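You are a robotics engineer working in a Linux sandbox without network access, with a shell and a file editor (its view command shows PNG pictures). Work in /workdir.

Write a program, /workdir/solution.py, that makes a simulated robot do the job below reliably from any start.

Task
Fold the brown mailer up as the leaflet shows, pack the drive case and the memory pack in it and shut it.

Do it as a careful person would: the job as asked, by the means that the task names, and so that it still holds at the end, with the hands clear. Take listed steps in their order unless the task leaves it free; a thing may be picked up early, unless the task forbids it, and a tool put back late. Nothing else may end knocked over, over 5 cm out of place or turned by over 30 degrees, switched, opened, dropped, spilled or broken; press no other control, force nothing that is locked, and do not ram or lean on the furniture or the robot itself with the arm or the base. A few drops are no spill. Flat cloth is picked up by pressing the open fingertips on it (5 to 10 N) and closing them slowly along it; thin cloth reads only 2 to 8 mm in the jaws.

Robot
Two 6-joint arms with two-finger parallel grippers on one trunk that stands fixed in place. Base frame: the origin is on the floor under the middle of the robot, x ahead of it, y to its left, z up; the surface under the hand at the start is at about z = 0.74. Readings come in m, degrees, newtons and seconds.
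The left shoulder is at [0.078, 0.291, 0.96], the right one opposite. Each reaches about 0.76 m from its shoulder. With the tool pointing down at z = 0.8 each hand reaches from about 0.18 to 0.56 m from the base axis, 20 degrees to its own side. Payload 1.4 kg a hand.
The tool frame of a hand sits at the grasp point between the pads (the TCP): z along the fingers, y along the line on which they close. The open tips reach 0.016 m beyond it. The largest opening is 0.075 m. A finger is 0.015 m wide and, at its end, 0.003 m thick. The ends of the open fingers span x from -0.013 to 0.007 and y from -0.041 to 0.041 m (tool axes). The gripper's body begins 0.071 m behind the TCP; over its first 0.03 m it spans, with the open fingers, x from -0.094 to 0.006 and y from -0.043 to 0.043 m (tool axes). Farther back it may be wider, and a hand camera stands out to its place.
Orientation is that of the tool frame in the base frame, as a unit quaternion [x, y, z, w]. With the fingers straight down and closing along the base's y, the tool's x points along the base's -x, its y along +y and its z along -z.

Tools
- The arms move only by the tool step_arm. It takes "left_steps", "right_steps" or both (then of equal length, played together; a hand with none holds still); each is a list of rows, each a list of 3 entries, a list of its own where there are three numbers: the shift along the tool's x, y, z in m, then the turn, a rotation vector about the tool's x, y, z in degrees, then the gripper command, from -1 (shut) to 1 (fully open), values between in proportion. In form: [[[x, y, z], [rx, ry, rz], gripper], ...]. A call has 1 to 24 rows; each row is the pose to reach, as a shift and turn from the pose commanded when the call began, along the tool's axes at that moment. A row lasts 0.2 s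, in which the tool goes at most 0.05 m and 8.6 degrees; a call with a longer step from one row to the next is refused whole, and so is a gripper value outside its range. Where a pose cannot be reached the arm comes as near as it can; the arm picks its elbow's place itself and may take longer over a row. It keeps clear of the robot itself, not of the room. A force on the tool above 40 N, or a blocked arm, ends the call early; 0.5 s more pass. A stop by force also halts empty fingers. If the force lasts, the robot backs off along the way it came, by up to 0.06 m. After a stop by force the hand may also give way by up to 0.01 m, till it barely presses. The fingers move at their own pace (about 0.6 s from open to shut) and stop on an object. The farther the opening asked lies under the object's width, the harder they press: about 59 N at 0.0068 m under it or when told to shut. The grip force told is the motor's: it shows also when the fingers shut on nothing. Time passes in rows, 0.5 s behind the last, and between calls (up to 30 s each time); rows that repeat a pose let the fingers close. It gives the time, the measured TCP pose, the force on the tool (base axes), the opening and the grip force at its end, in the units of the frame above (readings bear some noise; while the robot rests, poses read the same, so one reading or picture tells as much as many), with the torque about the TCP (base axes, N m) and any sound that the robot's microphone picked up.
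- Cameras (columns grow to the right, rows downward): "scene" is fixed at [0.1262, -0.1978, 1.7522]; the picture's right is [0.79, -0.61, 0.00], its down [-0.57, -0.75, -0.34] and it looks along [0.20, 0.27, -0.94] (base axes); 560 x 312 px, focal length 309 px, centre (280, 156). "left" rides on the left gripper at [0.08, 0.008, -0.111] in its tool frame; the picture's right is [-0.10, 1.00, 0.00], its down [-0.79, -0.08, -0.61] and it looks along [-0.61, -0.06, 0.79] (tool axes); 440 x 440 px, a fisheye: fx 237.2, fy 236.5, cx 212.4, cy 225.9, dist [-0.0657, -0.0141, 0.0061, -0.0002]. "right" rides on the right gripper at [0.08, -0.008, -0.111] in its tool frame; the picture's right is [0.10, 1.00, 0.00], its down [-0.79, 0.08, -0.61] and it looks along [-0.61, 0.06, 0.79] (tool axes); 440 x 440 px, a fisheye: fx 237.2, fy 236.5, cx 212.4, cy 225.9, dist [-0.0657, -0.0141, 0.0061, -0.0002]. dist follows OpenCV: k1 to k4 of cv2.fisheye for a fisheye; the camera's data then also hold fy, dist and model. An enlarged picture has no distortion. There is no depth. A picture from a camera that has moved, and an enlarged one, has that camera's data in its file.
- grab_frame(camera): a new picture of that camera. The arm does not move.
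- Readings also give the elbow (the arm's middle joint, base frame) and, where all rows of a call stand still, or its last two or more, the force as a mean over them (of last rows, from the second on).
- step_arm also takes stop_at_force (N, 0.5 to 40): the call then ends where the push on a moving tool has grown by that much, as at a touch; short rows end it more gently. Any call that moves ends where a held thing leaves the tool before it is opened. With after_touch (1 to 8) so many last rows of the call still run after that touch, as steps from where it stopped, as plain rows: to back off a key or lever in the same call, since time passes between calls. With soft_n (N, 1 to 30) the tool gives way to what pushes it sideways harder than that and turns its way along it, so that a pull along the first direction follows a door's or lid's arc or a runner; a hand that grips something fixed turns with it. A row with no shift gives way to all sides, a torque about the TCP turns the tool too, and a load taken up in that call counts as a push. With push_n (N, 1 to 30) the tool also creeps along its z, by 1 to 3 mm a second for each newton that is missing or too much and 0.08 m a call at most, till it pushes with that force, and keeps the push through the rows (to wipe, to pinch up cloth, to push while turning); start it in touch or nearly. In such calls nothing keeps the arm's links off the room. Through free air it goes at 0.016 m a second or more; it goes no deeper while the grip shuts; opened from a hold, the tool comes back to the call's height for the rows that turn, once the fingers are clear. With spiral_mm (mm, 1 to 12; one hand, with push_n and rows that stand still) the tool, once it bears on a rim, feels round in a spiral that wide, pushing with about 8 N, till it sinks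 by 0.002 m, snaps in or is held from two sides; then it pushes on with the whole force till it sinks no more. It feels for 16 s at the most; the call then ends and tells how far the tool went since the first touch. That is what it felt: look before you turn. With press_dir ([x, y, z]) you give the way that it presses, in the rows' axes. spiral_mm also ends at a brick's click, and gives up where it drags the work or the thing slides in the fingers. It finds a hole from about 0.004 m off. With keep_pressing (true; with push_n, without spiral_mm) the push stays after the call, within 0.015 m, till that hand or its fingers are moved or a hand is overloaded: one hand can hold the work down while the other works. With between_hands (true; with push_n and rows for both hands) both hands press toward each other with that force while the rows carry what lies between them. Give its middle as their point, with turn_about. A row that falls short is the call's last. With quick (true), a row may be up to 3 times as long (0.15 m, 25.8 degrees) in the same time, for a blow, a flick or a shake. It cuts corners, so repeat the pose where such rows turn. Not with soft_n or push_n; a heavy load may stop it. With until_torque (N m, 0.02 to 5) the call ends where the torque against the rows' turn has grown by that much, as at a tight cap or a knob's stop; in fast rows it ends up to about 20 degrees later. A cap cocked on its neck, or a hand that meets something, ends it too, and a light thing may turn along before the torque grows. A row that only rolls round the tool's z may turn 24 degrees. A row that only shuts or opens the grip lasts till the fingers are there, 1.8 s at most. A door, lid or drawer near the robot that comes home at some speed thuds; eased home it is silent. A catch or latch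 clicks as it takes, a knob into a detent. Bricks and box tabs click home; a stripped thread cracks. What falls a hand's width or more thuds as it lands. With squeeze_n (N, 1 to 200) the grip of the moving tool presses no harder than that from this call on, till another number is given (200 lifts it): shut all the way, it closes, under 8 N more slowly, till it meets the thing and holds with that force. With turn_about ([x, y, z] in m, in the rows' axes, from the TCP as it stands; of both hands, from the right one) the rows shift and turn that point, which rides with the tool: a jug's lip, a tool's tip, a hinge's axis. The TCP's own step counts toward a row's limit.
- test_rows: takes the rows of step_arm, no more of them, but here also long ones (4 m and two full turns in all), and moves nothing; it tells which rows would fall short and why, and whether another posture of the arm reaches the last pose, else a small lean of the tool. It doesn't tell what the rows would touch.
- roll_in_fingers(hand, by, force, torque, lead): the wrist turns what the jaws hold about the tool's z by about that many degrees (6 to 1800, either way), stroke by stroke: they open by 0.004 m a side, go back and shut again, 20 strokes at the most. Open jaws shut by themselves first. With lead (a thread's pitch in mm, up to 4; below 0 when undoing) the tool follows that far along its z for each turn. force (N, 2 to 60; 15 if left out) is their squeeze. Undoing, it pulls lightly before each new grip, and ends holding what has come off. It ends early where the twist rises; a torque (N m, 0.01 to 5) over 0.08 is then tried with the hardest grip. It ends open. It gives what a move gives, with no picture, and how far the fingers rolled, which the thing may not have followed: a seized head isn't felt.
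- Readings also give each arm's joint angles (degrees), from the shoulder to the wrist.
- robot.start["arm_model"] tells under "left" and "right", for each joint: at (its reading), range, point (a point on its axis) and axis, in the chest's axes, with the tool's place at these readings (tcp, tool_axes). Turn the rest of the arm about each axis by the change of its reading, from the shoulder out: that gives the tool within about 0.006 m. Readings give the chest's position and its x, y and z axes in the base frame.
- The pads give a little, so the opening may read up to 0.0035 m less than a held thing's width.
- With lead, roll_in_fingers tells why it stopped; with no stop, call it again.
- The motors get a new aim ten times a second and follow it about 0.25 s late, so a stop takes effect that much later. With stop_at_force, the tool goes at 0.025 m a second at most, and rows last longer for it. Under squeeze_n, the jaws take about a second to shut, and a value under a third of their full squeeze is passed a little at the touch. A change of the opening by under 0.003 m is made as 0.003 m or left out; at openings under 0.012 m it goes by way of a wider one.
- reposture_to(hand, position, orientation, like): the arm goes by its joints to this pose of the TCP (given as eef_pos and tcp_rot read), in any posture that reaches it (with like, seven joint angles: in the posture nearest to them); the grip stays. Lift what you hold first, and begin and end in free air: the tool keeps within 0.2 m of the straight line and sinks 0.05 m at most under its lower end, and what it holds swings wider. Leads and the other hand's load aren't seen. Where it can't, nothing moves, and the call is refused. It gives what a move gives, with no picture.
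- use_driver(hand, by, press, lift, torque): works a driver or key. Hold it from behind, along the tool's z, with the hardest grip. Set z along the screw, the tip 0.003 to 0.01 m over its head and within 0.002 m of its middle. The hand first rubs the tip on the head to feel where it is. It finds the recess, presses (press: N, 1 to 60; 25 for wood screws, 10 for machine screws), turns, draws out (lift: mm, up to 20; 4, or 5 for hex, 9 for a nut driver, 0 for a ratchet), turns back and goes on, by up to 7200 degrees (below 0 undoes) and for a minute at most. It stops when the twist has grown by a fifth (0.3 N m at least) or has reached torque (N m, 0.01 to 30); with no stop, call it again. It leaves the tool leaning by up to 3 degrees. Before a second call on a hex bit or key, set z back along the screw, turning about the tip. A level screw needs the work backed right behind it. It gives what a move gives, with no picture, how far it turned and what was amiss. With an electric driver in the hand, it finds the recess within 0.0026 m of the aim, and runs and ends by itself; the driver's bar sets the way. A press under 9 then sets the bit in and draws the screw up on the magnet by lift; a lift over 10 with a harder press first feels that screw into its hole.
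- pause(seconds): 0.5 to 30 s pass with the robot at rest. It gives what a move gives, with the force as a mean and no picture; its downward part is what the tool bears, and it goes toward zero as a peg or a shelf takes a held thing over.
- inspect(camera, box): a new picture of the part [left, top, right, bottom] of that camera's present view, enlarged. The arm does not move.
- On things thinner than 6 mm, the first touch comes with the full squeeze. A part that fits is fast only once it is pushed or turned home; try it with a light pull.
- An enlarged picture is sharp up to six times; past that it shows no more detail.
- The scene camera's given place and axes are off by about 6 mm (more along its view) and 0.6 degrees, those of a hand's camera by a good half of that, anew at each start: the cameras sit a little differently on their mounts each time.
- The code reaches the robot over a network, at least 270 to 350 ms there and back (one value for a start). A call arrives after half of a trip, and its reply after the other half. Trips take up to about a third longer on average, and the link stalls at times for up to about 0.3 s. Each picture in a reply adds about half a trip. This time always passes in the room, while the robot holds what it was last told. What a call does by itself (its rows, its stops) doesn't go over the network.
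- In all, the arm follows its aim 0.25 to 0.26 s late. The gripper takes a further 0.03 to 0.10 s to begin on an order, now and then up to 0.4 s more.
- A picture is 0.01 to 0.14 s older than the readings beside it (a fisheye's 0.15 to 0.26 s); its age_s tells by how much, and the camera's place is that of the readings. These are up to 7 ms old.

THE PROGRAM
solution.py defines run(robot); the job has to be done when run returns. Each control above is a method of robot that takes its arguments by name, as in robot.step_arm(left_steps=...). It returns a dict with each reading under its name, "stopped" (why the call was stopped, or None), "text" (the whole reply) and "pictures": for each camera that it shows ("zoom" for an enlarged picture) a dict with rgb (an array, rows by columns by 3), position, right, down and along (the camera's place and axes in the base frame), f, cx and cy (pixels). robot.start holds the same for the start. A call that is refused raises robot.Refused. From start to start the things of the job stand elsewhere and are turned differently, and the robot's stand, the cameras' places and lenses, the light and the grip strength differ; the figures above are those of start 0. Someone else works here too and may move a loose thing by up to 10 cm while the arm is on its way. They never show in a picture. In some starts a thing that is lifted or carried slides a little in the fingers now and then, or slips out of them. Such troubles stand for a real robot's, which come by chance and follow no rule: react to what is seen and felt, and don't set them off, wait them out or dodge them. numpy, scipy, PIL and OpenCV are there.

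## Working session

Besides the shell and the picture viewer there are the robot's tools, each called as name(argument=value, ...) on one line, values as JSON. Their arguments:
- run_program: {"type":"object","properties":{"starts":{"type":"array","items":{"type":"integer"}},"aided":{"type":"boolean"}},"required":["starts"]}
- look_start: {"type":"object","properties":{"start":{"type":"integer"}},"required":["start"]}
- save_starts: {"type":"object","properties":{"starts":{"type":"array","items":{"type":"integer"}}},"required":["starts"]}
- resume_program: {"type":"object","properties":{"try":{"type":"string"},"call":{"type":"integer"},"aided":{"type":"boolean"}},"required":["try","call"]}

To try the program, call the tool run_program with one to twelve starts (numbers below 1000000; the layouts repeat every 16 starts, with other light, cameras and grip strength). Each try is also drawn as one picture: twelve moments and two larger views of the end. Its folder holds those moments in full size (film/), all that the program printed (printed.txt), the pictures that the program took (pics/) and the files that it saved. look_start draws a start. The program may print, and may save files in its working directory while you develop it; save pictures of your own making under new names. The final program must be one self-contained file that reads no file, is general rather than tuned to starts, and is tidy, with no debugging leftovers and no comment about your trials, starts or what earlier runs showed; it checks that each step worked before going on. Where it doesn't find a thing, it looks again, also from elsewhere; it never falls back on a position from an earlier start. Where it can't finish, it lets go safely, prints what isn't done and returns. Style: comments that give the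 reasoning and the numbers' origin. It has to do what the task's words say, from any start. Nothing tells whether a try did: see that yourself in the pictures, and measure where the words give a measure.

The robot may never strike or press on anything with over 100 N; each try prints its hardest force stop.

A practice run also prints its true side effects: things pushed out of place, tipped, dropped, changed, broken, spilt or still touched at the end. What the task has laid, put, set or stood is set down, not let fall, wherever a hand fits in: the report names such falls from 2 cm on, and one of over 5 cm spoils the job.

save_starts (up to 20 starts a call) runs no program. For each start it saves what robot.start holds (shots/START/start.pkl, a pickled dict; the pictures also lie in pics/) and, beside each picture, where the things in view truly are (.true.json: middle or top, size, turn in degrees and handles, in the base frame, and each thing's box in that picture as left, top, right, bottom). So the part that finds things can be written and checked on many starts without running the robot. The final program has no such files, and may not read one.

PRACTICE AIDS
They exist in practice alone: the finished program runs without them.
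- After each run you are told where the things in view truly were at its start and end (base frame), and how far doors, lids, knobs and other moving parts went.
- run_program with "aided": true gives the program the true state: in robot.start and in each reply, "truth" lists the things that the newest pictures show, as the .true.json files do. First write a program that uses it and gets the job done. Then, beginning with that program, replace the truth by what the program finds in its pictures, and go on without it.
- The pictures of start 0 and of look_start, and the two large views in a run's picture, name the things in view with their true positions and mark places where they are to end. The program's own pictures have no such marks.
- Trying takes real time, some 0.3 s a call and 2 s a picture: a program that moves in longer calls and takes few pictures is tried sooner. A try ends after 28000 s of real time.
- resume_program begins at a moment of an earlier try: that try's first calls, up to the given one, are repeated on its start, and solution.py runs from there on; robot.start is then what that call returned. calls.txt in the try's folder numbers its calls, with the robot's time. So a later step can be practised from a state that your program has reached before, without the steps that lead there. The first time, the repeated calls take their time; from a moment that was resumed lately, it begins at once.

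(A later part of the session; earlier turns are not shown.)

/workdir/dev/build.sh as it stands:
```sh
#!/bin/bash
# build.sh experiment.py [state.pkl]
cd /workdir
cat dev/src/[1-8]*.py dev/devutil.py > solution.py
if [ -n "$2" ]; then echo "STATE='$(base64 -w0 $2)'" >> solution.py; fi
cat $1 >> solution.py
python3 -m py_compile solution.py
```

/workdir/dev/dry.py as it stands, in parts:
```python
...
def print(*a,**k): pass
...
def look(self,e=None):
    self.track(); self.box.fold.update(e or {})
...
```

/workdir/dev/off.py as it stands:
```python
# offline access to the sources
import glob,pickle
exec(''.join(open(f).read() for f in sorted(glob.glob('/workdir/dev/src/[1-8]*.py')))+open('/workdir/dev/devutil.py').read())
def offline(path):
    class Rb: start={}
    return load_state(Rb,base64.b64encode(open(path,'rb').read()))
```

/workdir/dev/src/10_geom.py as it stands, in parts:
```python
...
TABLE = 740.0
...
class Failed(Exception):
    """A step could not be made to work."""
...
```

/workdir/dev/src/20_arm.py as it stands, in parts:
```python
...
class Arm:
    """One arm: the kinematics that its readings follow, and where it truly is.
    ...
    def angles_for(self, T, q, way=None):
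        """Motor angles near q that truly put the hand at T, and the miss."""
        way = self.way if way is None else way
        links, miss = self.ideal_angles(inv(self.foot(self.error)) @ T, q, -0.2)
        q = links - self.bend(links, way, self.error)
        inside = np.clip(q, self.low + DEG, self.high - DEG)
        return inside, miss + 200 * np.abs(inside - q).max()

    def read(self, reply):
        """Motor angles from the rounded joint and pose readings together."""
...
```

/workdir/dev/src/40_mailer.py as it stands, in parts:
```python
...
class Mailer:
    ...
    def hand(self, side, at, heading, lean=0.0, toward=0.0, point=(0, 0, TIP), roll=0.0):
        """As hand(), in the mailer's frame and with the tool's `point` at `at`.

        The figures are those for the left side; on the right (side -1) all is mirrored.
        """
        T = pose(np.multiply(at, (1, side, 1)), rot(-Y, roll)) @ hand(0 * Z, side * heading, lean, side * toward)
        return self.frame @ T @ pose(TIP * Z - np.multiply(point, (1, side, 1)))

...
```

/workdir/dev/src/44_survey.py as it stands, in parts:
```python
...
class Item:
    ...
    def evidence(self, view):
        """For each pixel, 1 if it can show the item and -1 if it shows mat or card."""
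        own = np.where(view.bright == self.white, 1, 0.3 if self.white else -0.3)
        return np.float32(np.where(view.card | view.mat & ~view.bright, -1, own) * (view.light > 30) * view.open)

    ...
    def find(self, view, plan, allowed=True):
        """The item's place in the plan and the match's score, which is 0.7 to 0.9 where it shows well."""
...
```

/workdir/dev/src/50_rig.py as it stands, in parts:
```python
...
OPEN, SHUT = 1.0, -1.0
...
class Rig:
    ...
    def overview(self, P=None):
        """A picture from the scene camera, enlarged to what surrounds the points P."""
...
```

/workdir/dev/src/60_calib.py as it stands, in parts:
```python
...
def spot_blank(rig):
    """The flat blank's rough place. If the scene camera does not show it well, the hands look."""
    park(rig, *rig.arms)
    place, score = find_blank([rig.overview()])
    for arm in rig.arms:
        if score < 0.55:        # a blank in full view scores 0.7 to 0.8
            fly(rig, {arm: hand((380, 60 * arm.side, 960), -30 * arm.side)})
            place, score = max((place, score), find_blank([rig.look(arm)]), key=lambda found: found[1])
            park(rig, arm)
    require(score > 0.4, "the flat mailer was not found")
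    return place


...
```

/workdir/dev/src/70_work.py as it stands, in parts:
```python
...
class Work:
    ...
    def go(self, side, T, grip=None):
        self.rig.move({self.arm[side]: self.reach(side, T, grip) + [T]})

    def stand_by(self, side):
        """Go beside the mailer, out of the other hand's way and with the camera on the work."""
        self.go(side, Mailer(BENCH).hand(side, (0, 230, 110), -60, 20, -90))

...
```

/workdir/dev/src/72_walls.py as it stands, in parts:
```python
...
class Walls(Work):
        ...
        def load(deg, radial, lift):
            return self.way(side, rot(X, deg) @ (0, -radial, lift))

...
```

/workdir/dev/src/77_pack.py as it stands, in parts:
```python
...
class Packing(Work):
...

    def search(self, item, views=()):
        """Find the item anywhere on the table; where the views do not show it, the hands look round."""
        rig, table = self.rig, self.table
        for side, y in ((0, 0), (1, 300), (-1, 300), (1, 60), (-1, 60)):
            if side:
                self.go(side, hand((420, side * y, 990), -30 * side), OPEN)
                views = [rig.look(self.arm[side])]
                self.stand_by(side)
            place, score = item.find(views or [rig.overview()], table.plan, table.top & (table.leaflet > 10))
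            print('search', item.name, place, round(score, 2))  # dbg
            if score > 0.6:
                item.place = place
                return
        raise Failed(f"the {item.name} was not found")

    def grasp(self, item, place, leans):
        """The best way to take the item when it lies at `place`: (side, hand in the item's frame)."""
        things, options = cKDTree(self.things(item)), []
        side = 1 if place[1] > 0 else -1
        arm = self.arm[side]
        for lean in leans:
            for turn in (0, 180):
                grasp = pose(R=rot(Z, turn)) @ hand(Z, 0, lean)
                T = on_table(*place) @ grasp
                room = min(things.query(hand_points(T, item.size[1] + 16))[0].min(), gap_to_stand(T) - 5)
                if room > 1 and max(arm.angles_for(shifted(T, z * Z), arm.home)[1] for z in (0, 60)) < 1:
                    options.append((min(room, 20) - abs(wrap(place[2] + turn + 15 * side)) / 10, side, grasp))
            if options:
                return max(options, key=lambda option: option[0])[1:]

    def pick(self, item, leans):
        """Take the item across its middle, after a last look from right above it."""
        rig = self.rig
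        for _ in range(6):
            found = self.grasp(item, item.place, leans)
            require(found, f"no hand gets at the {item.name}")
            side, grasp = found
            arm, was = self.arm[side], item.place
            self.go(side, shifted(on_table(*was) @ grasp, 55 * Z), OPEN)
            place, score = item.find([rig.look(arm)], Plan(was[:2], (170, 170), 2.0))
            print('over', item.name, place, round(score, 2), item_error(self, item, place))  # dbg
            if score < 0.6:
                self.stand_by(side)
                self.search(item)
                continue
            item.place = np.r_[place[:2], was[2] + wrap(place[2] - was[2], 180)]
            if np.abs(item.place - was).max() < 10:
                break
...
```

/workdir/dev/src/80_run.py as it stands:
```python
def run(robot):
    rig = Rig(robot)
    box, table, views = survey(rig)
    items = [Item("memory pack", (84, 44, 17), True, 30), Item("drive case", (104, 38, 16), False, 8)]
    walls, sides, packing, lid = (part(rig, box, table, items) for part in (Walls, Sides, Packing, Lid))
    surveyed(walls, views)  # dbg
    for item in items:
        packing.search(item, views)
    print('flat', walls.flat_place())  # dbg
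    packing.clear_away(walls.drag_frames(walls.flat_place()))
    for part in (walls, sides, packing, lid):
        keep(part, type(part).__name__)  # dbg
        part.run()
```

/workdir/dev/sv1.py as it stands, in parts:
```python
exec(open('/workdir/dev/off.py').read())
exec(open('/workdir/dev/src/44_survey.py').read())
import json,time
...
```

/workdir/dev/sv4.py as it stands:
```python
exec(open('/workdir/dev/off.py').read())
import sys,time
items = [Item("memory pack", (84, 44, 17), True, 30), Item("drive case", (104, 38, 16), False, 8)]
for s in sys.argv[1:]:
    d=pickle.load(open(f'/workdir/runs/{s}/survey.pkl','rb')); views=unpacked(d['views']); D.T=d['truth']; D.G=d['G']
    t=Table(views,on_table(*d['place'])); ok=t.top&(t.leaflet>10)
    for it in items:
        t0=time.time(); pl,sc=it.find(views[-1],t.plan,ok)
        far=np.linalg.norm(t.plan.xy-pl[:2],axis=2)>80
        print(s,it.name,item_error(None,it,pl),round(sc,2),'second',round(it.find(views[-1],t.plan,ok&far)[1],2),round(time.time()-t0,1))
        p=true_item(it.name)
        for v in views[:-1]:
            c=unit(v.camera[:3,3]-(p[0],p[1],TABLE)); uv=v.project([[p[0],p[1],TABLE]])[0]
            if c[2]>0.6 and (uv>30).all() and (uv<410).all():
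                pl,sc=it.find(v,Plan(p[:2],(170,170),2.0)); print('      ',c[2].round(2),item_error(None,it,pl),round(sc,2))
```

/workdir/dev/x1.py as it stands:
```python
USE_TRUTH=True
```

```bash
cd /workdir && python3 - <<'EOF'
p='dev/src/44_survey.py'; s=open(p).read()
s=s.replace('''        own = np.where(view.bright == self.white, 1, 0.3 if self.white else -0.3)
        return np.float32(np.where(view.card | view.mat & ~view.bright, -1, own) * (view.light > 30) * view.open)''','''        ground = view.card | view.mat & ~view.bright
        return np.float32(np.where(ground, -1, view.bright == self.white) * (view.light > 30) * view.open)''')
open(p,'w').write(s)
p='dev/src/77_pack.py'; s=open(p).read()
old=s[s.index("    def search(self"):s.index("    def grasp(self")]
new='''    def search(self, item):
        """Find the item anywhere on the table; if the scene camera does not show it, the hands look round."""
        rig, table = self.rig, self.table
        for side, y in ((0, 0), (1, 300), (-1, 300), (1, 60), (-1, 60)):
            if side:
                self.go(side, hand((340, side * y, 920), -15 * side), OPEN)
            view = rig.look(self.arm[side]) if side else rig.overview()
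            place, score = item.find(view, table.plan, (table.inside > 10) & (table.leaflet > 10))
            print('search', item.name, place, round(score, 2))  # dbg
            if score > 0.6:
                item.place = place
                return
            if side:
                self.stand_by(side)
        raise Failed(f"the {item.name} was not found")

'''
s=s.replace(old,new).replace("item.find([rig.look(arm)], Plan","item.find(rig.look(arm), Plan")
open(p,'w').write(s)
p='dev/src/80_run.py'; s=open(p).read()
s=s.replace("packing.search(item, views)","packing.search(item)"); open(p,'w').write(s)
EOF
python3 dev/sv4.py 074_start0 074_start2 074_start7 074_start8 | grep second
cat > /tmp/t.py <<'EOF'
exec(open('/workdir/dev/off.py').read())
st=pickle.load(open('/workdir/shots/0/start.pkl','rb')); arm=Arm('left',st)
for T in (hand((340,300,920),-15),hand((340,60,920),-15),hand((380,60,960),-30),hand((340,60,940),-30)): print(arm.angles_for(T,arm.home)[1])
for mid in ((400,-150),(400,0),(400,60),(480,-100),(480,50),(560,-100),(560,50)):
    out=[]
    for dx,dy,z,h,l,t in ((20, 100, 90, -150, 10, -120),(20,100,80,-125,10,-100),(0,100,80,-120,5,-90),(0,110,70,-100,0,0),(10,110,70,-130,20,-100)):
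        middle=np.r_[mid,TABLE]
        out.append([int(arm.angles_for(hand(middle + f * ((430, 30, TABLE) - middle) + (dx, dy, z + 20 * f),h,l,t),arm.home)[1]<1) for f in (0,.3,.6,1)])
    print(mid,out)
EOF
python3 /tmp/t.py
```

```text
074_start0 memory pack [-0.9  2.   1. ] 0.78 second 0.48 0.3
074_start0 drive case [1.6 0.9 2.5] 0.75 second 0.4 0.3
074_start2 memory pack [-2.6 -0.6  0.4] 0.78 second 0.45 0.2
074_start2 drive case [ 2.3 -4.1 -1.6] 0.8 second 0.39 0.3
074_start7 memory pack [ 1.2  1.2 -1.5] 0.79 second 0.46 0.2
074_start7 drive case [ 0.3 -1.   0.5] 0.79 second 0.34 0.3
074_start8 memory pack [ 3.5  2.  -1.7] 0.83 second 0.44 0.3
074_start8 drive case [-0.3 -2.   0.3] 0.76 second 0.41 0.5
0.00019831596883084952
4.0894309949266846e-05
18.67401310250368
6.533583200434523e-05
(400, -150) [[1, 1, 1, 0], [1, 1, 1, 1], [1, 1, 1, 1], [1, 1, 1, 1], [1, 1, 1, 1]]
(400, 0) [[0, 0, 0, 0], [1, 1, 1, 1], [1, 1, 1, 1], [1, 1, 1, 1], [1, 1, 1, 1]]
(400, 60) [[0, 0, 0, 0], [1, 1, 1, 1], [1, 1, 1, 1], [1, 1, 1, 1], [1, 1, 1, 1]]
(480, -100) [[1, 0, 0, 0], [1, 1, 1, 1], [1, 1, 1, 1], [0, 1, 1, 1], [1, 1, 1, 1]]
(480, 50) [[0, 0, 0, 0], [1, 1, 1, 1], [1, 1, 1, 1], [1, 1, 1, 1], [1, 1, 1, 1]]
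(560, -100) [[0, 0, 0, 0], [0, 0, 1, 1], [0, 0, 1, 1], [0, 0, 1, 1], [0, 1, 1, 1]]
(560, 50) [[0, 0, 0, 0], [0, 1, 1, 1], [1, 1, 1, 1], [0, 1, 1, 1], [0, 1, 1, 1]]
```

```bash
cd /workdir && sed -i 's/(20, 100, 90, -150, 10, -120)/(10, 110, 70, -130, 20, -100)/; s/hand((380, 60 \* arm.side, 960), -30 \* arm.side)/hand((340, 60 * arm.side, 940), -30 * arm.side)/' dev/src/60_calib.py && dev/build.sh dev/x1.py && echo ok
```

```text
ok
```

run_program(starts=[0,2,7,8], aided=true)

```text
start 0: the program ran to its end; ended at 642 s after 308 calls; force stops 0; side effects: drive case is still touched; mailer flap is still touched; picture: runs/075_start0/film.png
truly, at the start (base frame, m): brown mailer middle [0.354, 0.054, 0.741], turned -101.0 degrees; drive case middle [0.408, 0.379, 0.748], turned 37.0 degrees; brown mailer inside top [0.358, 0.053, 0.743], turned -101.0 degrees; memory pack middle [0.419, -0.237, 0.748], turned 175.0 degrees; brown mailer left front ear middle [0.295, 0.182, 0.741], turned to -0.0 degrees (shut 90.0, open 0.0); brown mailer left outer wall middle [0.378, 0.175, 0.741], turned to -0.0 degrees (shut 90.0, open 0.0); brown mailer front wall middle [0.271, 0.07, 0.741], turned to 0.0 degrees (shut 90.0, open 0.0); brown mailer left wall top middle [0.385, 0.209, 0.741], turned to 0.0 degrees (shut 90.0, open 0.0); brown mailer left inner wall middle [0.391, 0.241, 0.741], turned to 0.0 degrees (shut 90.0, open 0.0); brown mailer left back ear middle [0.458, 0.149, 0.741], turned to 0.0 degrees (shut 90.0, open 0.0); brown mailer back wall middle [0.437, 0.037, 0.741], turned to -0.0 degrees (shut 90.0, open 0.0); brown mailer right front ear middle [0.25, -0.041, 0.741], turned to -0.0 degrees (shut 90.0, open 0.0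); brown mailer right outer wall middle [0.33, -0.068, 0.741], turned to -0.0 degrees (shut 90.0, open 0.0); brown mailer left lid wing middle [0.539, 0.123, 0.741], turned to 0.0 degrees (shut 90.0, open 0.0); brown mailer right wall top middle [0.323, -0.101, 0.741], turned to 0.0 degrees (shut 90.0, open 0.0); brown mailer right back ear middle [0.413, -0.074, 0.741], turned to 0.0 degrees (shut 90.0, open 0.0)
truly, at the end (base frame, m): brown mailer middle [0.513, 0.165, 0.742], turned -101.0 degrees; drive case middle [0.54, 0.167, 0.789], turned -106.0 degrees; brown mailer inside top [0.517, 0.164, 0.743], turned -101.0 degrees; memory pack middle [0.424, -0.051, 0.748], turned -175.0 degrees; brown mailer back wall middle [0.566, 0.155, 0.772], turned to 89.6 degrees (shut 90.0, open 0.0); brown mailer lid middle [0.566, 0.155, 0.855], turned to 0.3 degrees (shut 90.0, open 0.0); brown mailer front wall middle [0.46, 0.175, 0.772], turned to 90.4 degrees (shut 90.0, open 0.0); brown mailer left wall top middle [0.53, 0.254, 0.803], turned to 78.8 degrees (shut 90.0, open 0.0); brown mailer left inner wall middle [0.529, 0.25, 0.774], turned to 100.4 degrees (shut 90.0, open 0.0); brown mailer left outer wall middle [0.531, 0.257, 0.772], turned to 89.6 degrees (shut 90.0, open 0.0); brown mailer right wall top middle [0.495, 0.077, 0.803], turned to 80.3 degrees (shut 90.0, open 0.0); brown mailer left front ear middle [0.501, 0.259, 0.77], turned to 89.5 degrees (shut 90.0, open 0.0); brown mailer right outer wall middle [0.495, 0.073, 0.772], turned to 89.6 degrees (shut 90.0, open 0.0); brown mailer left lid wing middle [0.586, 0.257, 0.855], turned to 1.3 degrees (shut 90.0, open 0.0); brown mailer right lid wing middle [0.546, 0.052, 0.855], turned to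 0.6 degrees (shut 90.0, open 0.0); brown mailer tuck flap middle [0.566, 0.155, 0.934], turned to 0.3 degrees (shut 90.0, open 0.0)
truly, parts that move: brown mailer left front ear turns from 90 (shut) to 0 (open) degrees: -0 at the start, -27 to 142.4 on the way, 89.5 at the end; brown mailer left outer wall turns from 90 (shut) to 0 (open) degrees: -0 at the start, -0.1 to 90.4 on the way, 89.6 at the end; brown mailer front wall turns from 90 (shut) to 0 (open) degrees: 0 at the start, 0 to 146.1 on the way, 90.4 at the end; brown mailer left wall top turns from 90 (shut) to 0 (open) degrees: 0 at the start, 0 to 79.8 on the way, 78.8 at the end; brown mailer left inner wall turns from 90 (shut) to 0 (open) degrees: 0 at the start, 0 to 111.4 on the way, 100.4 at the end; brown mailer left back ear turns from 90 (shut) to 0 (open) degrees: 0 at the start, -24.7 to 142.5 on the way, 89.5 at the end; brown mailer back wall turns from 90 (shut) to 0 (open) degrees: -0 at the start, -0.2 to 146.6 on the way, 89.6 at the end; brown mailer right front ear turns from 90 (shut) to 0 (open) degrees: -0 at the start, -27 to 144.7 on the way, 89.5 at the end
ut 8.1 [-19.8  87.6  21.5] [ 1. -0.  3.] topL=69 innerL=111
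   1 [-19.9  88.3  21.5] [-1. -0. 20.] topL=70
   2 [-20.3  88.1  20.9] [-1. -0. 20.] topL=73 innerL=107
   4 [-19.9  87.5  21. ] [-0. -1. 20.] topL=75 innerL=105
   6 [-20.4  87.9  20.7] [-0.  1. 20.] topL=79 innerL=102
heard: click, click
   9 [-21.1  89.1  20.3] [-1.  1. 20.] 
L18 Sides.run+16 [419.7  -4.   -0.2] err [ 0.  -0.1  0.3] front:91(+1) back:87(-0) q 0.85 | back=88
L19 Sides.run+20 [421.7  -3.4  -0.3] err [1.3 0.5 0. ] beR:-11 feR:-12(+1) q 0.83 | 
--- left t=453 call 216
   dwelt [ 28.6 -57.9  19. ] [ 0. -0.  0.] beR=144
L20 Sides.ears+3 [421.4  -2.9   0.2] err [ 1.5 -0.  -0.2] beR:82(-2) back:88 q 0.84 | beR=84
   dwelt [-25.4 -63.9  27. ] [ 2. -1. -0.] feR=144
L21 Sides.ears+3 [421.2  -2.3   1. ] err [ 0.5 -0.4  0.4] feR:82(-3) back:88 q 0.87 | feR=85
L22 Sides.run+30 [421.    1.    0.6] err [0.1 0.7 0.1] outerR:30(+2) q 0.75 | outerR=28 topR=9 innerR=8
L23 Sides.close+3 [420.9   0.1   0.4] err [ 0.2 -0.4  0.2] outerR:92(+1) innerR:20(+19) q 0.84 | feR=90 beR=90 outerR=90 topR=1 innerR=1
   0 [-33.7 -79.9  85. ] [ 0. -4.  4.] topR=22 innerR=11
   4 [-33.  -73.5  74.6] [ 1. -2.  5.] topR=54
   8 [-32.9 -71.3  58.8] [ 0. -1.  3.] topR=99
   12 [-31.2 -71.   51.8] [-2. -0.  6.] innerR=34
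   16 [-30.9 -74.7  49. ] [-2. -2.  5.] innerR=46
   deep [-19.5 -93.6  22.6] [-0.  0.  3.] innerR=54
   shut 8.5 [-19.3 -87.9  23.4] [3. 2. 2.] topR=73 innerR=107
heard: click, click
   1 [-17.6 -89.8  24. ] [-2.  1. 21.] topR=80 innerR=100
L24 Sides.run+33 [421.6   3.    0.5] err [0.1 0.1 0.1]  q 0.86 | 
--- Packing t=553 call 261
L25 Packing.run+6 [420.2   1.3   0.5] err [-0.2 -0.8  0.1] lid:3 q 0.85 | 
over memory pack [ 315.2 -288.9   70.1] 0.71 [ 1.2 -0.   0.7]
   memory pack 42.9 [-104.9 -291.5    3.9] [-1. -0.  6.] 
   over [ -8.2 -52.8   5.6] [ 0. -1. 12.] back=90
   down [ -0.8 -35.8   4.6] [-0. -0.  3.] 
L26 Packing.run+20 [448.6  23.  -20.7] err [ -54.  -122.8   -4.3]  q 0.03 | 
  in box memory pack [ -20.5 -215.2 -159.1] 0.748 0
  in box drive case [-153.6  194.    52.9] 0.748 0
over drive case [412.  376.5  36.5] 0.84 [1.9 1.3 0. ]
   drive case 37.699999999999996 [-152.8  194.4    2.7] [-0. -1.  0.] 
stopped: stopped in row 1 (left hand): the arm was blocked (forearm on something outside); the commanded pose is now the measured one
FAILED stopped in row 1 (left hand): the arm was blocked (forearm on something outside); the commanded pose is now the measured one ['run', 'put', 'settle']

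start 2: the program ran to its end; ended at 210 s after 113 calls; force stops 0; side effects: none; picture: runs/075_start2/film.png
truly, at the start (base frame, m): brown mailer middle [0.499, -0.13, 0.741], turned 33.0 degrees; drive case middle [0.515, 0.312, 0.748], turned -113.0 degrees; brown mailer inside top [0.497, -0.127, 0.743], turned 33.0 degrees; memory pack middle [0.518, -0.355, 0.748], turned -94.0 degrees; brown mailer left inner wall middle [0.34, -0.235, 0.741], turned to 0.0 degrees (shut 90.0, open 0.0); brown mailer left wall top middle [0.367, -0.217, 0.741], turned to 0.0 degrees (shut 90.0, open 0.0); brown mailer left front ear middle [0.45, -0.262, 0.741], turned to -0.0 degrees (shut 90.0, open 0.0); brown mailer left outer wall middle [0.396, -0.198, 0.741], turned to -0.0 degrees (shut 90.0, open 0.0); brown mailer tuck flap middle [0.363, 0.076, 0.741], turned to -0.0 degrees (shut 90.0, open 0.0)
truly, at the end (base frame, m): brown mailer middle [0.391, -0.002, 0.742], turned -101.0 degrees; drive case middle [0.52, 0.328, 0.748], turned 170.0 degrees; brown mailer inside top [0.394, -0.003, 0.743], turned -101.0 degrees; memory pack middle [0.52, -0.374, 0.748], turned -170.0 degrees; brown mailer left outer wall middle [0.415, 0.119, 0.742], turned to 0.0 degrees (shut 90.0, open 0.0); brown mailer right outer wall middle [0.366, -0.124, 0.742], turned to 0.0 degrees (shut 90.0, open 0.0); brown mailer right wall top middle [0.36, -0.157, 0.742], turned to -0.0 degrees (shut 90.0, open 0.0); brown mailer left wall top middle [0.421, 0.152, 0.742], turned to 0.0 degrees (shut 90.0, open 0.0); brown mailer left front ear middle [0.331, 0.125, 0.742], turned to 0.0 degrees (shut 90.0, open 0.0); brown mailer right back ear middle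 [0.45, -0.13, 0.742], turned to 0.1 degrees (shut 90.0, open 0.0); brown mailer right front ear middle [0.287, -0.098, 0.742], turned to 0.0 degrees (shut 90.0, open 0.0); brown mailer left back ear middle [0.494, 0.093, 0.742], turned to 0.1 degrees (shut 90.0, open 0.0); brown mailer right inner wall middle [0.354, -0.19, 0.742], turned to -0.0 degrees (shut 90.0, open 0.0); brown mailer left inner wall middle [0.428, 0.185, 0.742], turned to 0.0 degrees (shut 90.0, open 0.0); brown mailer front wall middle [0.308, 0.014, 0.742], turned to 0.0 degrees (shut 90.0, open 0.0); brown mailer back wall middle [0.474, -0.019, 0.742], turned to -0.0 degrees (shut 90.0, open 0.0)
truly, parts that move: brown mailer left inner wall turns from 90 (shut) to 0 (open) degrees: 0 at the start, 0 to 0 on the way, 0 at the end; brown mailer left wall top turns from 90 (shut) to 0 (open) degrees: 0 at the start, 0 to 0 on the way, 0 at the end; brown mailer left front ear turns from 90 (shut) to 0 (open) degrees: -0 at the start, -0 to -0 on the way, 0 at the end; brown mailer left outer wall turns from 90 (shut) to 0 (open) degrees: -0 at the start, -0 to -0 on the way, 0 at the end; brown mailer tuck flap turns from 90 (shut) to 0 (open) degrees: -0 at the start, -0 to -0 on the way, 0 at the end; brown mailer left back ear turns from 90 (shut) to 0 (open) degrees: 0 at the start, 0 to 0.1 on the way, 0.1 at the end; brown mailer front wall turns from 90 (shut) to 0 (open) degrees: 0 at the start, 0 to 0 on the way, 0 at the end; brown mailer lid turns from 90 (shut) to 0 (open) degrees: -0 at the start, -0 to -0 on the way, 0 at the end
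l 150 l 293 l 299 l 290 l 240 l 286 l 288 r 237 r 306 r 292 r 291 r 242 r 240 r 259 calibration [ 488.1 -126.1  123.8] [1.3 1.3 1.6 0.8 2.1 1.1] 6.2
scene 358 [-16.2  12.    3.4  -0.6  -0.9   0.3]
G [-10.9   3.9   0.6]
search memory pack [ 507.3 -350.3  -92. ] 0.78
search drive case [503.5 316.   66. ] 0.8
flat (380, 0, np.float64(-15.0))
shift memory pack [ 507.3 -350.3  -92. ] [ 512. -368.   10.]
over memory pack [ 508.7 -349.6   86.2] 0.71 [-0.8  1.3 -0.4]
   memory pack 42.9 [-198.1  105.6    3.5] [-1. -0.  2.] 
   down [-215.1  114.1    4. ] [ 1. -0.  4.] 
shift drive case [503.5 316.   66. ] [512. 328. -10.]
over drive case [505.  315.5  67.5] 0.81 [ 5.5 -0.6 -0.1]
   drive case 37.699999999999996 [ 355.1 -263.     2.4] [-2. -0.  1.] 
   down [ 364.  -275.9    2.8] [ 0. -2.  4.] 
--- Walls t=119 call 66
L1 Walls.slide+6 [422.6 -74.7  94.2] err [-3.  -1.  -0.6]  q 0.5 | 
L2 Walls.slide+6 [393.2 -52.   67.8] err [-16.2   3.8  -4. ]  q 0.21 | 
L3 Walls.slide+6 [389.6 -37.7  44.4] err [-2.2  1.4 -0.5]  q 0.42 | 
L4 Walls.slide+6 [351.6 -10.1  10.5] err [-25.1   6.6  -8.2]  q 0.09 | 
L5 Walls.slide+6 [377.9  -3.7   0.4] err [-1.   0.4 -0.2]  q 0.7 | 
L6 Walls.slide+6 [375.2  -0.3  -5.8] err [-0.6  0.4 -0.4]  q 0.73 | 
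L7 Walls.slide+6 [377.6   0.6 -10.8] err [-0.8  0.3 -0.1]  q 0.76 | 
FAILED the mailer could not be slid into place ['run']

start 7: the program ran to its end; ended at 458 s after 224 calls; force stops 0; side effects: mailer front is still touched; mailer left side is still touched; mailer left inner is still touched; picture: runs/075_start7/film.png
truly, at the start (base frame, m): brown mailer middle [0.348, -0.015, 0.741], turned -97.0 degrees; drive case middle [0.354, 0.273, 0.748], turned 0.0 degrees; brown mailer inside top [0.352, -0.015, 0.743], turned -97.0 degrees; memory pack middle [0.382, -0.293, 0.748], turned -162.0 degrees; brown mailer right inner wall middle [0.323, -0.204, 0.741], turned to 0.0 degrees (shut 90.0, open 0.0); brown mailer left inner wall middle [0.373, 0.175, 0.741], turned to 0.0 degrees (shut 90.0, open 0.0); brown mailer right wall top middle [0.328, -0.171, 0.741], turned to 0.0 degrees (shut 90.0, open 0.0); brown mailer left wall top middle [0.369, 0.142, 0.741], turned to 0.0 degrees (shut 90.0, open 0.0); brown mailer right outer wall middle [0.332, -0.138, 0.741], turned to -0.0 degrees (shut 90.0, open 0.0); brown mailer left front ear middle [0.28, 0.109, 0.741], turned to -0.0 degrees (shut 90.0, open 0.0); yellow plug middle [0.532, -0.685, 0.745], turned -90.0 degrees; brown mailer right front ear middle [0.251, -0.117, 0.741], turned to -0.0 degrees (shut 90.0, open 0.0)
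truly, at the end (base frame, m): brown mailer middle [0.425, -0.001, 0.741], turned -90.0 degrees; drive case middle [0.305, 0.297, 0.748], turned -9.0 degrees; brown mailer inside top [0.429, -0.001, 0.743], turned -90.0 degrees; memory pack middle [0.338, -0.318, 0.748], turned -170.0 degrees; brown mailer left outer wall middle [0.425, 0.092, 0.772], turned to 90.4 degrees (shut 90.0, open 0.0); brown mailer left inner wall middle [0.425, 0.086, 0.776], turned to 118.2 degrees (shut 90.0, open 0.0); brown mailer left wall top middle [0.425, 0.089, 0.804], turned to 61.5 degrees (shut 90.0, open 0.0); brown mailer right front ear middle [0.367, -0.114, 0.771], turned to -11.1 degrees (shut 90.0, open 0.0); brown mailer left back ear middle [0.457, 0.089, 0.772], turned to 89.9 degrees (shut 90.0, open 0.0); brown mailer front wall middle [0.372, -0.001, 0.772], turned to 90.6 degrees (shut 90.0, open 0.0); brown mailer right outer wall middle [0.426, -0.125, 0.742], turned to 0.2 degrees (shut 90.0, open 0.0); brown mailer right wall top middle [0.426, -0.159, 0.742], turned to -0.1 degrees (shut 90.0, open 0.0); brown mailer left lid wing middle [0.485, 0.104, 0.855], turned to 1.3 degrees (shut 90.0, open 0.0); brown mailer back wall middle [0.481, -0.001, 0.772], turned to 86.3 degrees (shut 90.0, open 0.0); brown mailer right back ear middle [0.486, -0.114, 0.77], turned to -11.2 degrees (shut 90.0, open 0.0); brown mailer right lid wing middle [0.486, -0.105, 0.855], turned to 0.0 degrees (shut 90.0, open 0.0)
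truly, parts that move: brown mailer right inner wall turns from 90 (shut) to 0 (open) degrees: 0 at the start, 0 to 0 on the way, -0 at the end; brown mailer left inner wall turns from 90 (shut) to 0 (open) degrees: 0 at the start, 0 to 133.2 on the way, 118.2 at the end; brown mailer right wall top turns from 90 (shut) to 0 (open) degrees: 0 at the start, -0.1 to 0 on the way, -0.1 at the end; brown mailer left wall top turns from 90 (shut) to 0 (open) degrees: 0 at the start, 0 to 61.6 on the way, 61.5 at the end; brown mailer right outer wall turns from 90 (shut) to 0 (open) degrees: -0 at the start, -0 to 0.6 on the way, 0.2 at the end; brown mailer left front ear turns from 90 (shut) to 0 (open) degrees: -0 at the start, -25.1 to 141.9 on the way, 89.8 at the end; brown mailer right front ear turns from 90 (shut) to 0 (open) degrees: -0 at the start, -25.1 to 1.4 on the way, -11.1 at the end; brown mailer right back ear turns from 90 (shut) to 0 (open) degrees: 0 at the start, -25.3 to 0 on the way, -11.2 at the end
3. -1. -3.] back=58 lid=10
L7 Walls.run+24 [348.5   3.1 -19.7] err [-0.3 -0.8  0.2] front:30(-1) back:27(-0) q 0.77 | back=27 lid=1
L8 Walls.slide+6 [364.   -0.  -20.3] err [-1.1 -0.3  0.1]  q 0.88 | outerL=0
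--- creased t=247 call 125
L9 Walls.run+30 [364.3   0.7 -20.5] err [-0.8  0.4 -0. ] front:30(-0) q 0.67 | 
   138 [-27.3  53.6  34.6] [-6. -1.  4.] front=136 feL=-3 feR=-3
   force 15.5 8.0 [-20.7  54.3  30.8] [-8. -1.  9.] front=145 feL=-22 feR=-22
   dwelt [-21.1  54.7  30.2] [-9. -1.  7.] feL=-25 feR=-25
L10 Walls.run+32 [363.8   1.2 -20.6] err [-1.7  0.9 -0. ] front:88(+1) feL:-11(+0) feR:-8(+3) q 0.65 | front=87 feL=-11 feR=-11
L11 Walls.run+36 [364.7   0.4 -20.5] err [ 0.3 -0.7  0.2] back:26 q 0.73 | 
   138 [  3.7 -46.6  53.5] [ 2. -0.  5.] back=138 lid=5 beL=-4 beR=-4
   force 11.5 12.0 [ -2.5 -50.5  45. ] [3. 2. 7.] back=145 beL=-19 beR=-19
   dwelt [ -2.1 -51.1  43.3] [4. 3. 6.] beL=-25 beR=-25
L12 Walls.run+39 [363.9   0.4 -20.6] err [-0.3  0.   0.1] front:89(+2) back:88(+1) beL:-12(-1) beR:-11(-0) q 0.82 | back=87 lid=2 beL=-11 beR=-11
--- Sides t=346 call 172
L13 Sides.run+4 [364.9  -0.4 -20.8] err [ 0.2 -0.1  0.5] front:90(+0) q 0.62 | front=90
L14 Sides.run+8 [417.9  -0.2   0.1] err [-0.8  1.8 -0.1] front:92(+2) back:83(-0) beL:-11 feL:-12 q 0.7 | back=83
   dwelt [31.3 57.4 22.7] [-0.  0.  1.] back=76 beL=145
L15 Sides.ears+3 [417.6  -1.1   0.4] err [-0.3  0.7 -0.1] beL:88(+3) back:76(-0) q 0.79 | beL=85
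   dwelt [-22.4  61.7  29.3] [ 3.  0. -0.] feL=142
L16 Sides.ears+3 [418.8  -1.    0.3] err [ 0.3  0.8 -0.1] feL:82(-1) back:76(+0) q 0.71 | feL=83
L17 Sides.run+11 [417.1  -1.3   0.4] err [-1.5  0.4 -0. ] back:88(+1) innerL:32(-0) q 0.76 | back=87
--- ears t=415 call 202
L18 Sides.close+3 [419.   -4.3   0.2] err [0.4 0.5 0.7] outerL:89(+0) innerL:32(-0) q 0.72 | feL=89 beL=89 outerL=88
   0 [-34.7  77.1  86.5] [0. 4. 3.] outerL=90 topL=7 innerL=39
   4 [-33.9  74.3  72.5] [1. 3. 5.] topL=18 innerL=70
   8 [-34.   71.1  57.8] [-2.  0.  3.] topL=26 innerL=99
   12 [-31.6  74.5  44.4] [-1.  2.  4.] topL=23 innerL=126
   16 [-31.7  77.2  41.8] [-2.  3.  2.] innerL=133
   deep [-19.5  94.4  21. ] [0. 0. 2.] topL=20
   shut 8.1 [-18.5  88.6  19.6] [ 2. -2.  0.] topL=57 innerL=123
   1 [-19.5  90.1  19.7] [-1. -0. 20.] topL=60 innerL=119
   2 [-18.3  90.3  19.7] [-1. -1. 20.] 
   4 [-18.   89.7  19.7] [ 1. -1. 20.] 
   6 [-18.9  89.5  19.4] [-1.  0. 21.] 
   9 [-18.8  90.6  19.2] [-0.  1. 22.] 
FAILED the tabs did not click ['run', 'close']

start 8: the program ran to its end; ended at 399 s after 191 calls; force stops 0; side effects: mailer front is still touched; mailer left side is still touched; mailer left inner is still touched; picture: runs/075_start8/film.png
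truly, at the start (base frame, m): brown mailer middle [0.458, -0.07, 0.741], turned -81.0 degrees; drive case middle [0.533, 0.308, 0.748], turned 57.0 degrees; brown mailer inside top [0.462, -0.069, 0.743], turned -81.0 degrees; memory pack middle [0.542, -0.396, 0.748], turned 146.0 degrees; brown mailer right inner wall middle [0.489, -0.258, 0.741], turned to 0.0 degrees (shut 90.0, open 0.0); brown mailer right front ear middle [0.394, -0.195, 0.741], turned to -0.0 degrees (shut 90.0, open 0.0); brown mailer right wall top middle [0.484, -0.226, 0.741], turned to 0.0 degrees (shut 90.0, open 0.0); brown mailer left inner wall middle [0.427, 0.119, 0.741], turned to 0.0 degrees (shut 90.0, open 0.0)
truly, at the end (base frame, m): brown mailer middle [0.418, 0.0, 0.742], turned -90.0 degrees; drive case middle [0.533, 0.308, 0.748], turned 57.0 degrees; brown mailer inside top [0.422, 0.0, 0.743], turned -90.0 degrees; memory pack middle [0.542, -0.396, 0.748], turned 146.0 degrees; brown mailer left outer wall middle [0.419, 0.093, 0.772], turned to 90.4 degrees (shut 90.0, open 0.0); brown mailer left inner wall middle [0.419, 0.087, 0.776], turned to 118.7 degrees (shut 90.0, open 0.0); brown mailer left wall top middle [0.419, 0.09, 0.804], turned to 61.0 degrees (shut 90.0, open 0.0); brown mailer right front ear middle [0.359, -0.113, 0.771], turned to -12.2 degrees (shut 90.0, open 0.0); brown mailer left back ear middle [0.452, 0.09, 0.773], turned to 89.8 degrees (shut 90.0, open 0.0); brown mailer front wall middle [0.364, 0.0, 0.772], turned to 90.3 degrees (shut 90.0, open 0.0); brown mailer right outer wall middle [0.418, -0.124, 0.742], turned to 0.3 degrees (shut 90.0, open 0.0); brown mailer right wall top middle [0.418, -0.158, 0.742], turned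 to 0.9 degrees (shut 90.0, open 0.0); brown mailer back wall middle [0.475, 0.0, 0.772], turned to 84.9 degrees (shut 90.0, open 0.0); brown mailer right back ear middle [0.479, -0.113, 0.77], turned to -10.0 degrees (shut 90.0, open 0.0); brown mailer left lid wing middle [0.481, 0.104, 0.855], turned to 1.5 degrees (shut 90.0, open 0.0); brown mailer right lid wing middle [0.481, -0.104, 0.855], turned to 0.0 degrees (shut 90.0, open 0.0)
truly, parts that move: brown mailer right inner wall turns from 90 (shut) to 0 (open) degrees: 0 at the start, 0 to 1.1 on the way, 0.9 at the end; brown mailer right front ear turns from 90 (shut) to 0 (open) degrees: -0 at the start, -26.6 to 0.1 on the way, -12.2 at the end; brown mailer right wall top turns from 90 (shut) to 0 (open) degrees: 0 at the start, 0 to 1.1 on the way, 0.9 at the end; brown mailer left inner wall turns from 90 (shut) to 0 (open) degrees: 0 at the start, 0 to 131.4 on the way, 118.7 at the end; brown mailer right outer wall turns from 90 (shut) to 0 (open) degrees: -0 at the start, -0 to 0.6 on the way, 0.3 at the end; brown mailer front wall turns from 90 (shut) to 0 (open) degrees: 0 at the start, 0 to 145.9 on the way, 90.3 at the end; brown mailer right back ear turns from 90 (shut) to 0 (open) degrees: 0 at the start, -23.2 to 0 on the way, -10 at the end; brown mailer left wall top turns from 90 (shut) to 0 (open) degrees: 0 at the start, 0 to 61.4 on the way, 61 at the end
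-2) front:28(-2) q 0.39 | front=30 back=0 lid=1
   65 [143.2 -53.6 146.9] [ 3.  0. -2.] back=57 lid=10
L7 Walls.run+24 [419.8   4.5  -9. ] err [ 0.2 -1.7 -0. ] front:34(+3) back:27(-0) q 0.63 | back=27 lid=1
--- creased t=191 call 93
L8 Walls.run+30 [417.3   6.4  -9.4] err [-2.4  0.2 -0.4] front:31(+0) q 0.63 | 
   138 [-24.8  53.7  35.9] [-5.  1.  5.] front=137 feL=-4 feR=-4
   force 15.5 8.5 [-17.7  53.7  32.1] [-8. -1.  8.] front=146 feL=-25 feR=-25
   dwelt [-17.8  54.   31.3] [-8. -1.  7.] feL=-27 feR=-27
L9 Walls.run+32 [419.1   6.1  -9.3] err [-0.9 -0.1 -0.2] front:87(+0) feL:-4(+8) feR:-10(+2) q 0.63 | front=87 feL=-12 feR=-12
L10 Walls.run+36 [421.5   4.8  -9.3] err [ 1.4 -2.1 -0.1] back:27 q 0.73 | 
   138 [  4.7 -46.8  53.8] [2. 1. 4.] back=137 lid=5 beL=-3 beR=-3
   force 10.5 12.4 [ -1.9 -47.5  44.9] [2. 2. 7.] back=145 lid=7 beL=-18 beR=-18
   dwelt [ -1.6 -47.2  43.7] [3. 2. 5.] beL=-23 beR=-23
L11 Walls.run+39 [419.3   5.9  -9.2] err [-0.5 -0.6  0.2] front:87(+0) back:87(+0) beL:-9(+1) beR:-10(-0) q 0.83 | back=86 lid=2 beL=-10 beR=-10
--- Sides t=289 call 139
L12 Sides.run+4 [420.7   5.8  -9.7] err [-0.7 -0.4 -0.3] front:17(-73) q 0.39 | front=90
L13 Sides.run+8 [417.9  -0.7  -0.6] err [-1.7  0.3 -0.4] front:28(-62) back:85(-0) beL:-10 feL:-26 q 0.51 | 
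   dwelt [29.6 58.8 20.7] [-1.  1.  1.] back=77 beL=142
L14 Sides.ears+3 [418.6  -1.3  -0.2] err [-1.  -0.5  0. ] beL:88(+4) back:77(+0) q 0.79 | beL=83
   dwelt [-23.3  62.1  29.5] [ 1.  0. -0.] feL=139
L15 Sides.ears+3 [418.7  -1.1  -0.4] err [-1.  -0.1 -0.1] feL:83(+2) back:77(+0) q 0.82 | feL=82
L16 Sides.run+11 [418.6  -1.5  -0.3] err [-1.  -0.5  0. ] back:87(-0) innerL:27(-3) q 0.76 | back=87
--- ears t=356 call 169
L17 Sides.close+3 [419.6  -3.6  -0.6] err [-0.2 -1.1 -0.1] outerL:91(+0) innerL:29(-1) q 0.71 | feL=90 beL=90 outerL=90
   0 [-34.1  75.6  87.8] [-0.  2.  2.] topL=7 innerL=37
   4 [-33.   73.2  72.3] [1. 3. 2.] back=85 topL=16 innerL=71
   8 [-32.8  69.9  57.3] [-0.  0.  2.] topL=21 innerL=106
   12 [-31.4  73.   44.1] [-2.  1.  2.] topL=18 innerL=131
   16 [-30.   73.6  41.7] [-2.  1.  2.] topL=22
   deep [-19.6  93.3  21.5] [-0.  1.  2.] topL=20
   shut 8.1 [-17.1  87.   20.1] [ 3. -2.  0.] topL=56 innerL=123
   1 [-17.8  88.8  22.5] [-2.  0. 21.] topL=60 innerL=119
   2 [-16.5  88.7  22.7] [-0. -1. 20.] 
   4 [-18.2  89.   22.5] [-1.  0. 22.] 
   6 [-18.5  89.9  21.7] [-2.  1. 20.] 
   9 [-18.9  89.5  21.5] [-1.  2. 21.] 
FAILED the tabs did not click ['run', 'close']
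```

```bash
cd /workdir && cut -c1-170 runs/075_start0/printed.txt | head -62
```

```text
l 226 l 288 l 317 l 296 l 237 l 284 l 295 r 293 r 313 r 321 r 308 r 265 r 267 r 287 calibration [353.1  50.3 -11.6] [0.5 0.7 0.7 0.5 1.  0.4] 2.0
scene 366 [  2.7  -0.8 -12.    0.1   0.1  -0.2]
G [-0.9 -3.3 -0.5]
search memory pack [ 418.  -238.7   -4. ] 0.78
search drive case [408. 374.  37.] 0.75
flat (380, 0, np.float64(-15.0))
shift memory pack [ 418.  -238.7   -4. ] [ 320. -284.   70.]
over memory pack [ 422.  -241.2   -6. ] 0.74 [ 6.5 -0.3 -0.5]
   memory pack 42.9 [ 126.7 -271.2    3.5] [-3.  1.  6.] 
   down [  34.1 -334.     4.5] [-1. -1. 10.] 
--- Walls t=98 call 52
L1 Walls.slide+6 [374.8   9.4 -12.4] err [-1.4 -0.5  0.2]  q 0.93 | 
L2 Walls.slide+6 [377.3   0.9 -13.3] err [-1.6 -0.6  0.2]  q 0.95 | 
L3 Walls.run+5 [377.9   1.5 -13.3] err [-0.9 -0.   0.2]  q 0.88 | 
   top [ -1.4 176.   58.3] [-2.  4.  5.] topL=12 innerL=63
L4 Walls.run+8 [377.8   1.  -13.3] err [-1.1 -0.5  0.2] innerL:28(-1) q 0.84 | topL=5 innerL=30
L5 Walls.run+14 [370.9   0.8 -14. ] err [ 1.3 -2.9  0.2] floor:11(+1) innerL:28(-2) q 0.77 | 
   80 [  7.2 -47.8 282.5] [4. 0. 1.] front=72 back=9 lid=7 outerL=2
L6 Walls.run+18 [374.3   5.  -12.8] err [ 2.  -0.4  0.4] floor:12(-2) front:25(-6) q 0.71 | front=30 back=0 lid=1
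   65 [140.7 -51.5 149.7] [ 3. -1. -2.] back=58 lid=10
L7 Walls.run+24 [373.2   2.6 -11.9] err [-0.6 -2.3  0.3] front:29(-1) back:27(-0) q 0.81 | back=27 lid=1
--- creased t=223 call 106
L8 Walls.run+30 [373.1   4.6 -12.1] err [-0.6 -0.3  0.1] front:30(-0) q 0.84 | 
   138 [-24.9  53.8  34.6] [-6.  0.  6.] front=137 feL=-5 outerL=0 feR=-5
   force 17.5 8.7 [-19.1  56.1  29.9] [-11.  -0.   8.] front=146 feL=-26 feR=-26
   dwelt [-16.1  55.5  30.5] [-7. -2.  7.] 
L9 Walls.run+32 [375.    4.3 -12.9] err [-0.9 -1.3  0.4] front:87(-0) feL:-12(+1) feR:-13(-0) q 0.84 | front=87 feL=-12 feR=-12
L10 Walls.run+36 [376.2   5.1 -12.9] err [ 0.5 -0.5  0.2] back:27 q 0.82 | 
   138 [  2.6 -47.3  54.3] [1. 1. 5.] back=138 lid=5 beL=-4 beR=-4
   force 11.5 12.3 [ -2.4 -47.9  45.2] [4. 3. 7.] back=146 lid=8 beL=-21 beR=-21
   dwelt [ -3.5 -48.3  44.4] [2. 2. 7.] beL=-25 beR=-25
L11 Walls.run+39 [376.    5.4 -12.8] err [ 0.4 -0.2  0.4] front:89(+2) back:88(+1) beL:-12(-1) beR:-11(+0) q 0.83 | back=87 lid=2 beL=-11 beR=-11
--- Sides t=328 call 155
L12 Sides.run+4 [375.    7.  -13.7] err [-0.1  0.1  0. ] front:90(+1) q 0.66 | front=90
L13 Sides.run+8 [418.   -0.9   0.2] err [-0.5  0.  -0.1] front:91(+1) back:85(-0) beL:-11 feL:-12 q 0.76 | 
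   dwelt [30.3 58.2 21.2] [-0.  1.  2.] back=77 beL=142
L14 Sides.ears+3 [418.3  -1.3   0.4] err [-0.1 -0.4 -0. ] beL:87(+3) back:77(-0) q 0.82 | beL=83
   dwelt [-24.   62.3  28.8] [ 2.  1. -0.] feL=142
L15 Sides.ears+3 [418.6  -0.9   0.4] err [-0.   0.   0.1] feL:81(-2) back:77(+0) q 0.79 | feL=84
L16 Sides.run+11 [418.1  -1.1   0.5] err [-0.4 -0.2  0.2] back:87(+0) innerL:29(-1) q 0.8 | back=87
--- ears t=400 call 185
L17 Sides.close+3 [420.2  -2.9   0.2] err [ 1.3 -1.1  0.6] outerL:90(+0) innerL:29(-0) q 0.72 | feL=90 beL=90 outerL=90
   0 [-34.9  75.6  87.1] [1. 3. 2.] back=85 topL=7 innerL=36
   4 [-33.9  73.2  73.8] [2. 4. 4.] topL=17 innerL=65
   8 [-34.4  69.7  59.5] [-0.  1.  3.] topL=55 innerL=67
   12 [-32.7  71.9  46.8] [-2.  0.  3.] topL=74 innerL=75
   16 [-32.   74.6  43.8] [-1.  1.  1.] topL=77 innerL=78
   deep [-21.3  93.3  21.9] [-0.  1.  4.] innerL=76
   shut 8.1 [-19.8  87.6  21.5] [ 1. -0.  3.] topL=69 innerL=111
   1 [-19.9  88.3  21.5] [-1. -0. 20.] topL=70
   2 [-20.3  88.1  20.9] [-1. -0. 20.] topL=73 innerL=107
   4 [-19.9  87.5  21. ] [-0. -1. 20.] topL=75 innerL=105
   6 [-20.4  87.9  20.7] [-0.  1. 20.] topL=79 innerL=102
heard: click, click
   9 [-21.1  89.1  20.3] [-1.  1. 20.] 
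L18 Sides.run+16 [419.7  -4.   -0.2] err [ 0.  -0.1  0.3] front:91(+1) back:87(-0) q 0.85 | back=88
L19 Sides.run+20 [421.7  -3.4  -0.3] err [1.3 0.5 0. ] beR:-11 feR:-12(+1) q 0.83 | 
--- left t=453 call 216
   dwelt [ 28.6 -57.9  19. ] [ 0. -0.  0.] beR=144
L20 Sides.ears+3 [421.4  -2.9   0.2] err [ 1.5 -0.  -0.2] beR:82(-2) back:88 q 0.84 | beR=84
   dwelt [-25.4 -63.9  27. ] [ 2. -1. -0.] feR=144
L21 Sides.ears+3 [421.2  -2.3   1. ] err [ 0.5 -0.4  0.4] feR:82(-3) back:88 q 0.87 | feR=85
```

View /workdir/runs/075_start0/film.png

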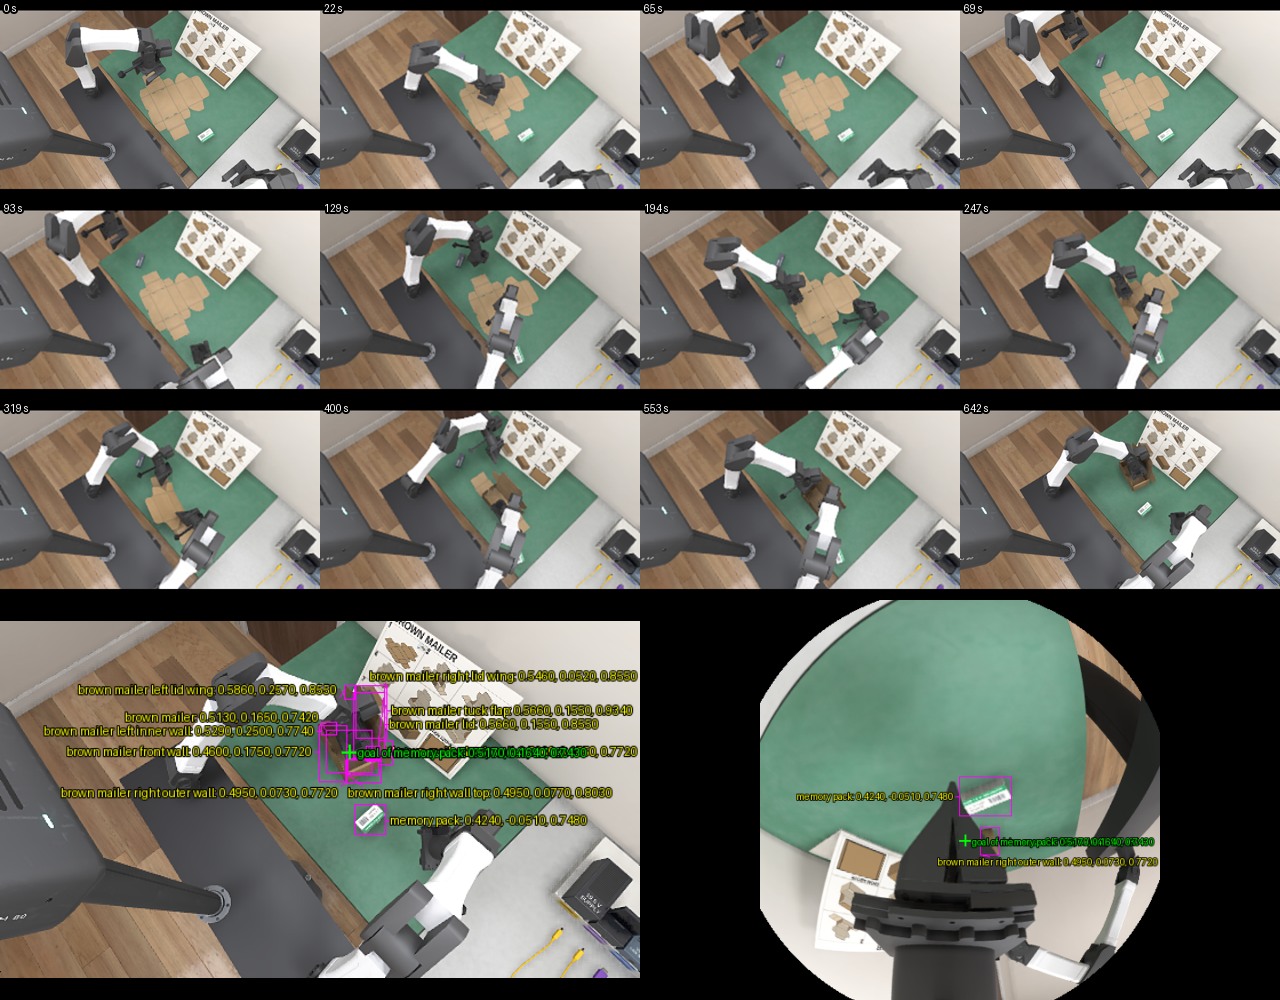

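```bash
cd /workdir && sed -n '268,292p' runs/075_start0/calls.txt | cut -c1-260; ls runs/075_start0/film | head -20
```

```text
268 563.8 s grab_frame
269 566.4 s step_arm
270 567.5 s step_arm
271 568.6 s step_arm
272 569.8 s step_arm
273 571.9 s step_arm
274 573.9 s step_arm
275 575.7 s step_arm
276 577.0 s step_arm
277 582.9 s step_arm
278 585.7 s step_arm
279 586.8 s step_arm
280 588.1 s step_arm
281 589.7 s step_arm
282 590.1 s grab_frame
283 593.2 s step_arm
284 595.5 s step_arm
285 599.5 s step_arm
286 600.6 s step_arm
287 601.7 s step_arm
288 602.8 s step_arm
289 604.9 s step_arm
290 609.4 s step_arm
291 609.7 s inspect
292 610.3 s grab_frame
00_0s.png
01_22s.png
02_65s.png
03_69s.png
04_93s.png
05_129s.png
06_194s.png
07_247s.png
08_319s.png
09_400s.png
10_553s.png
11_642s.png
```

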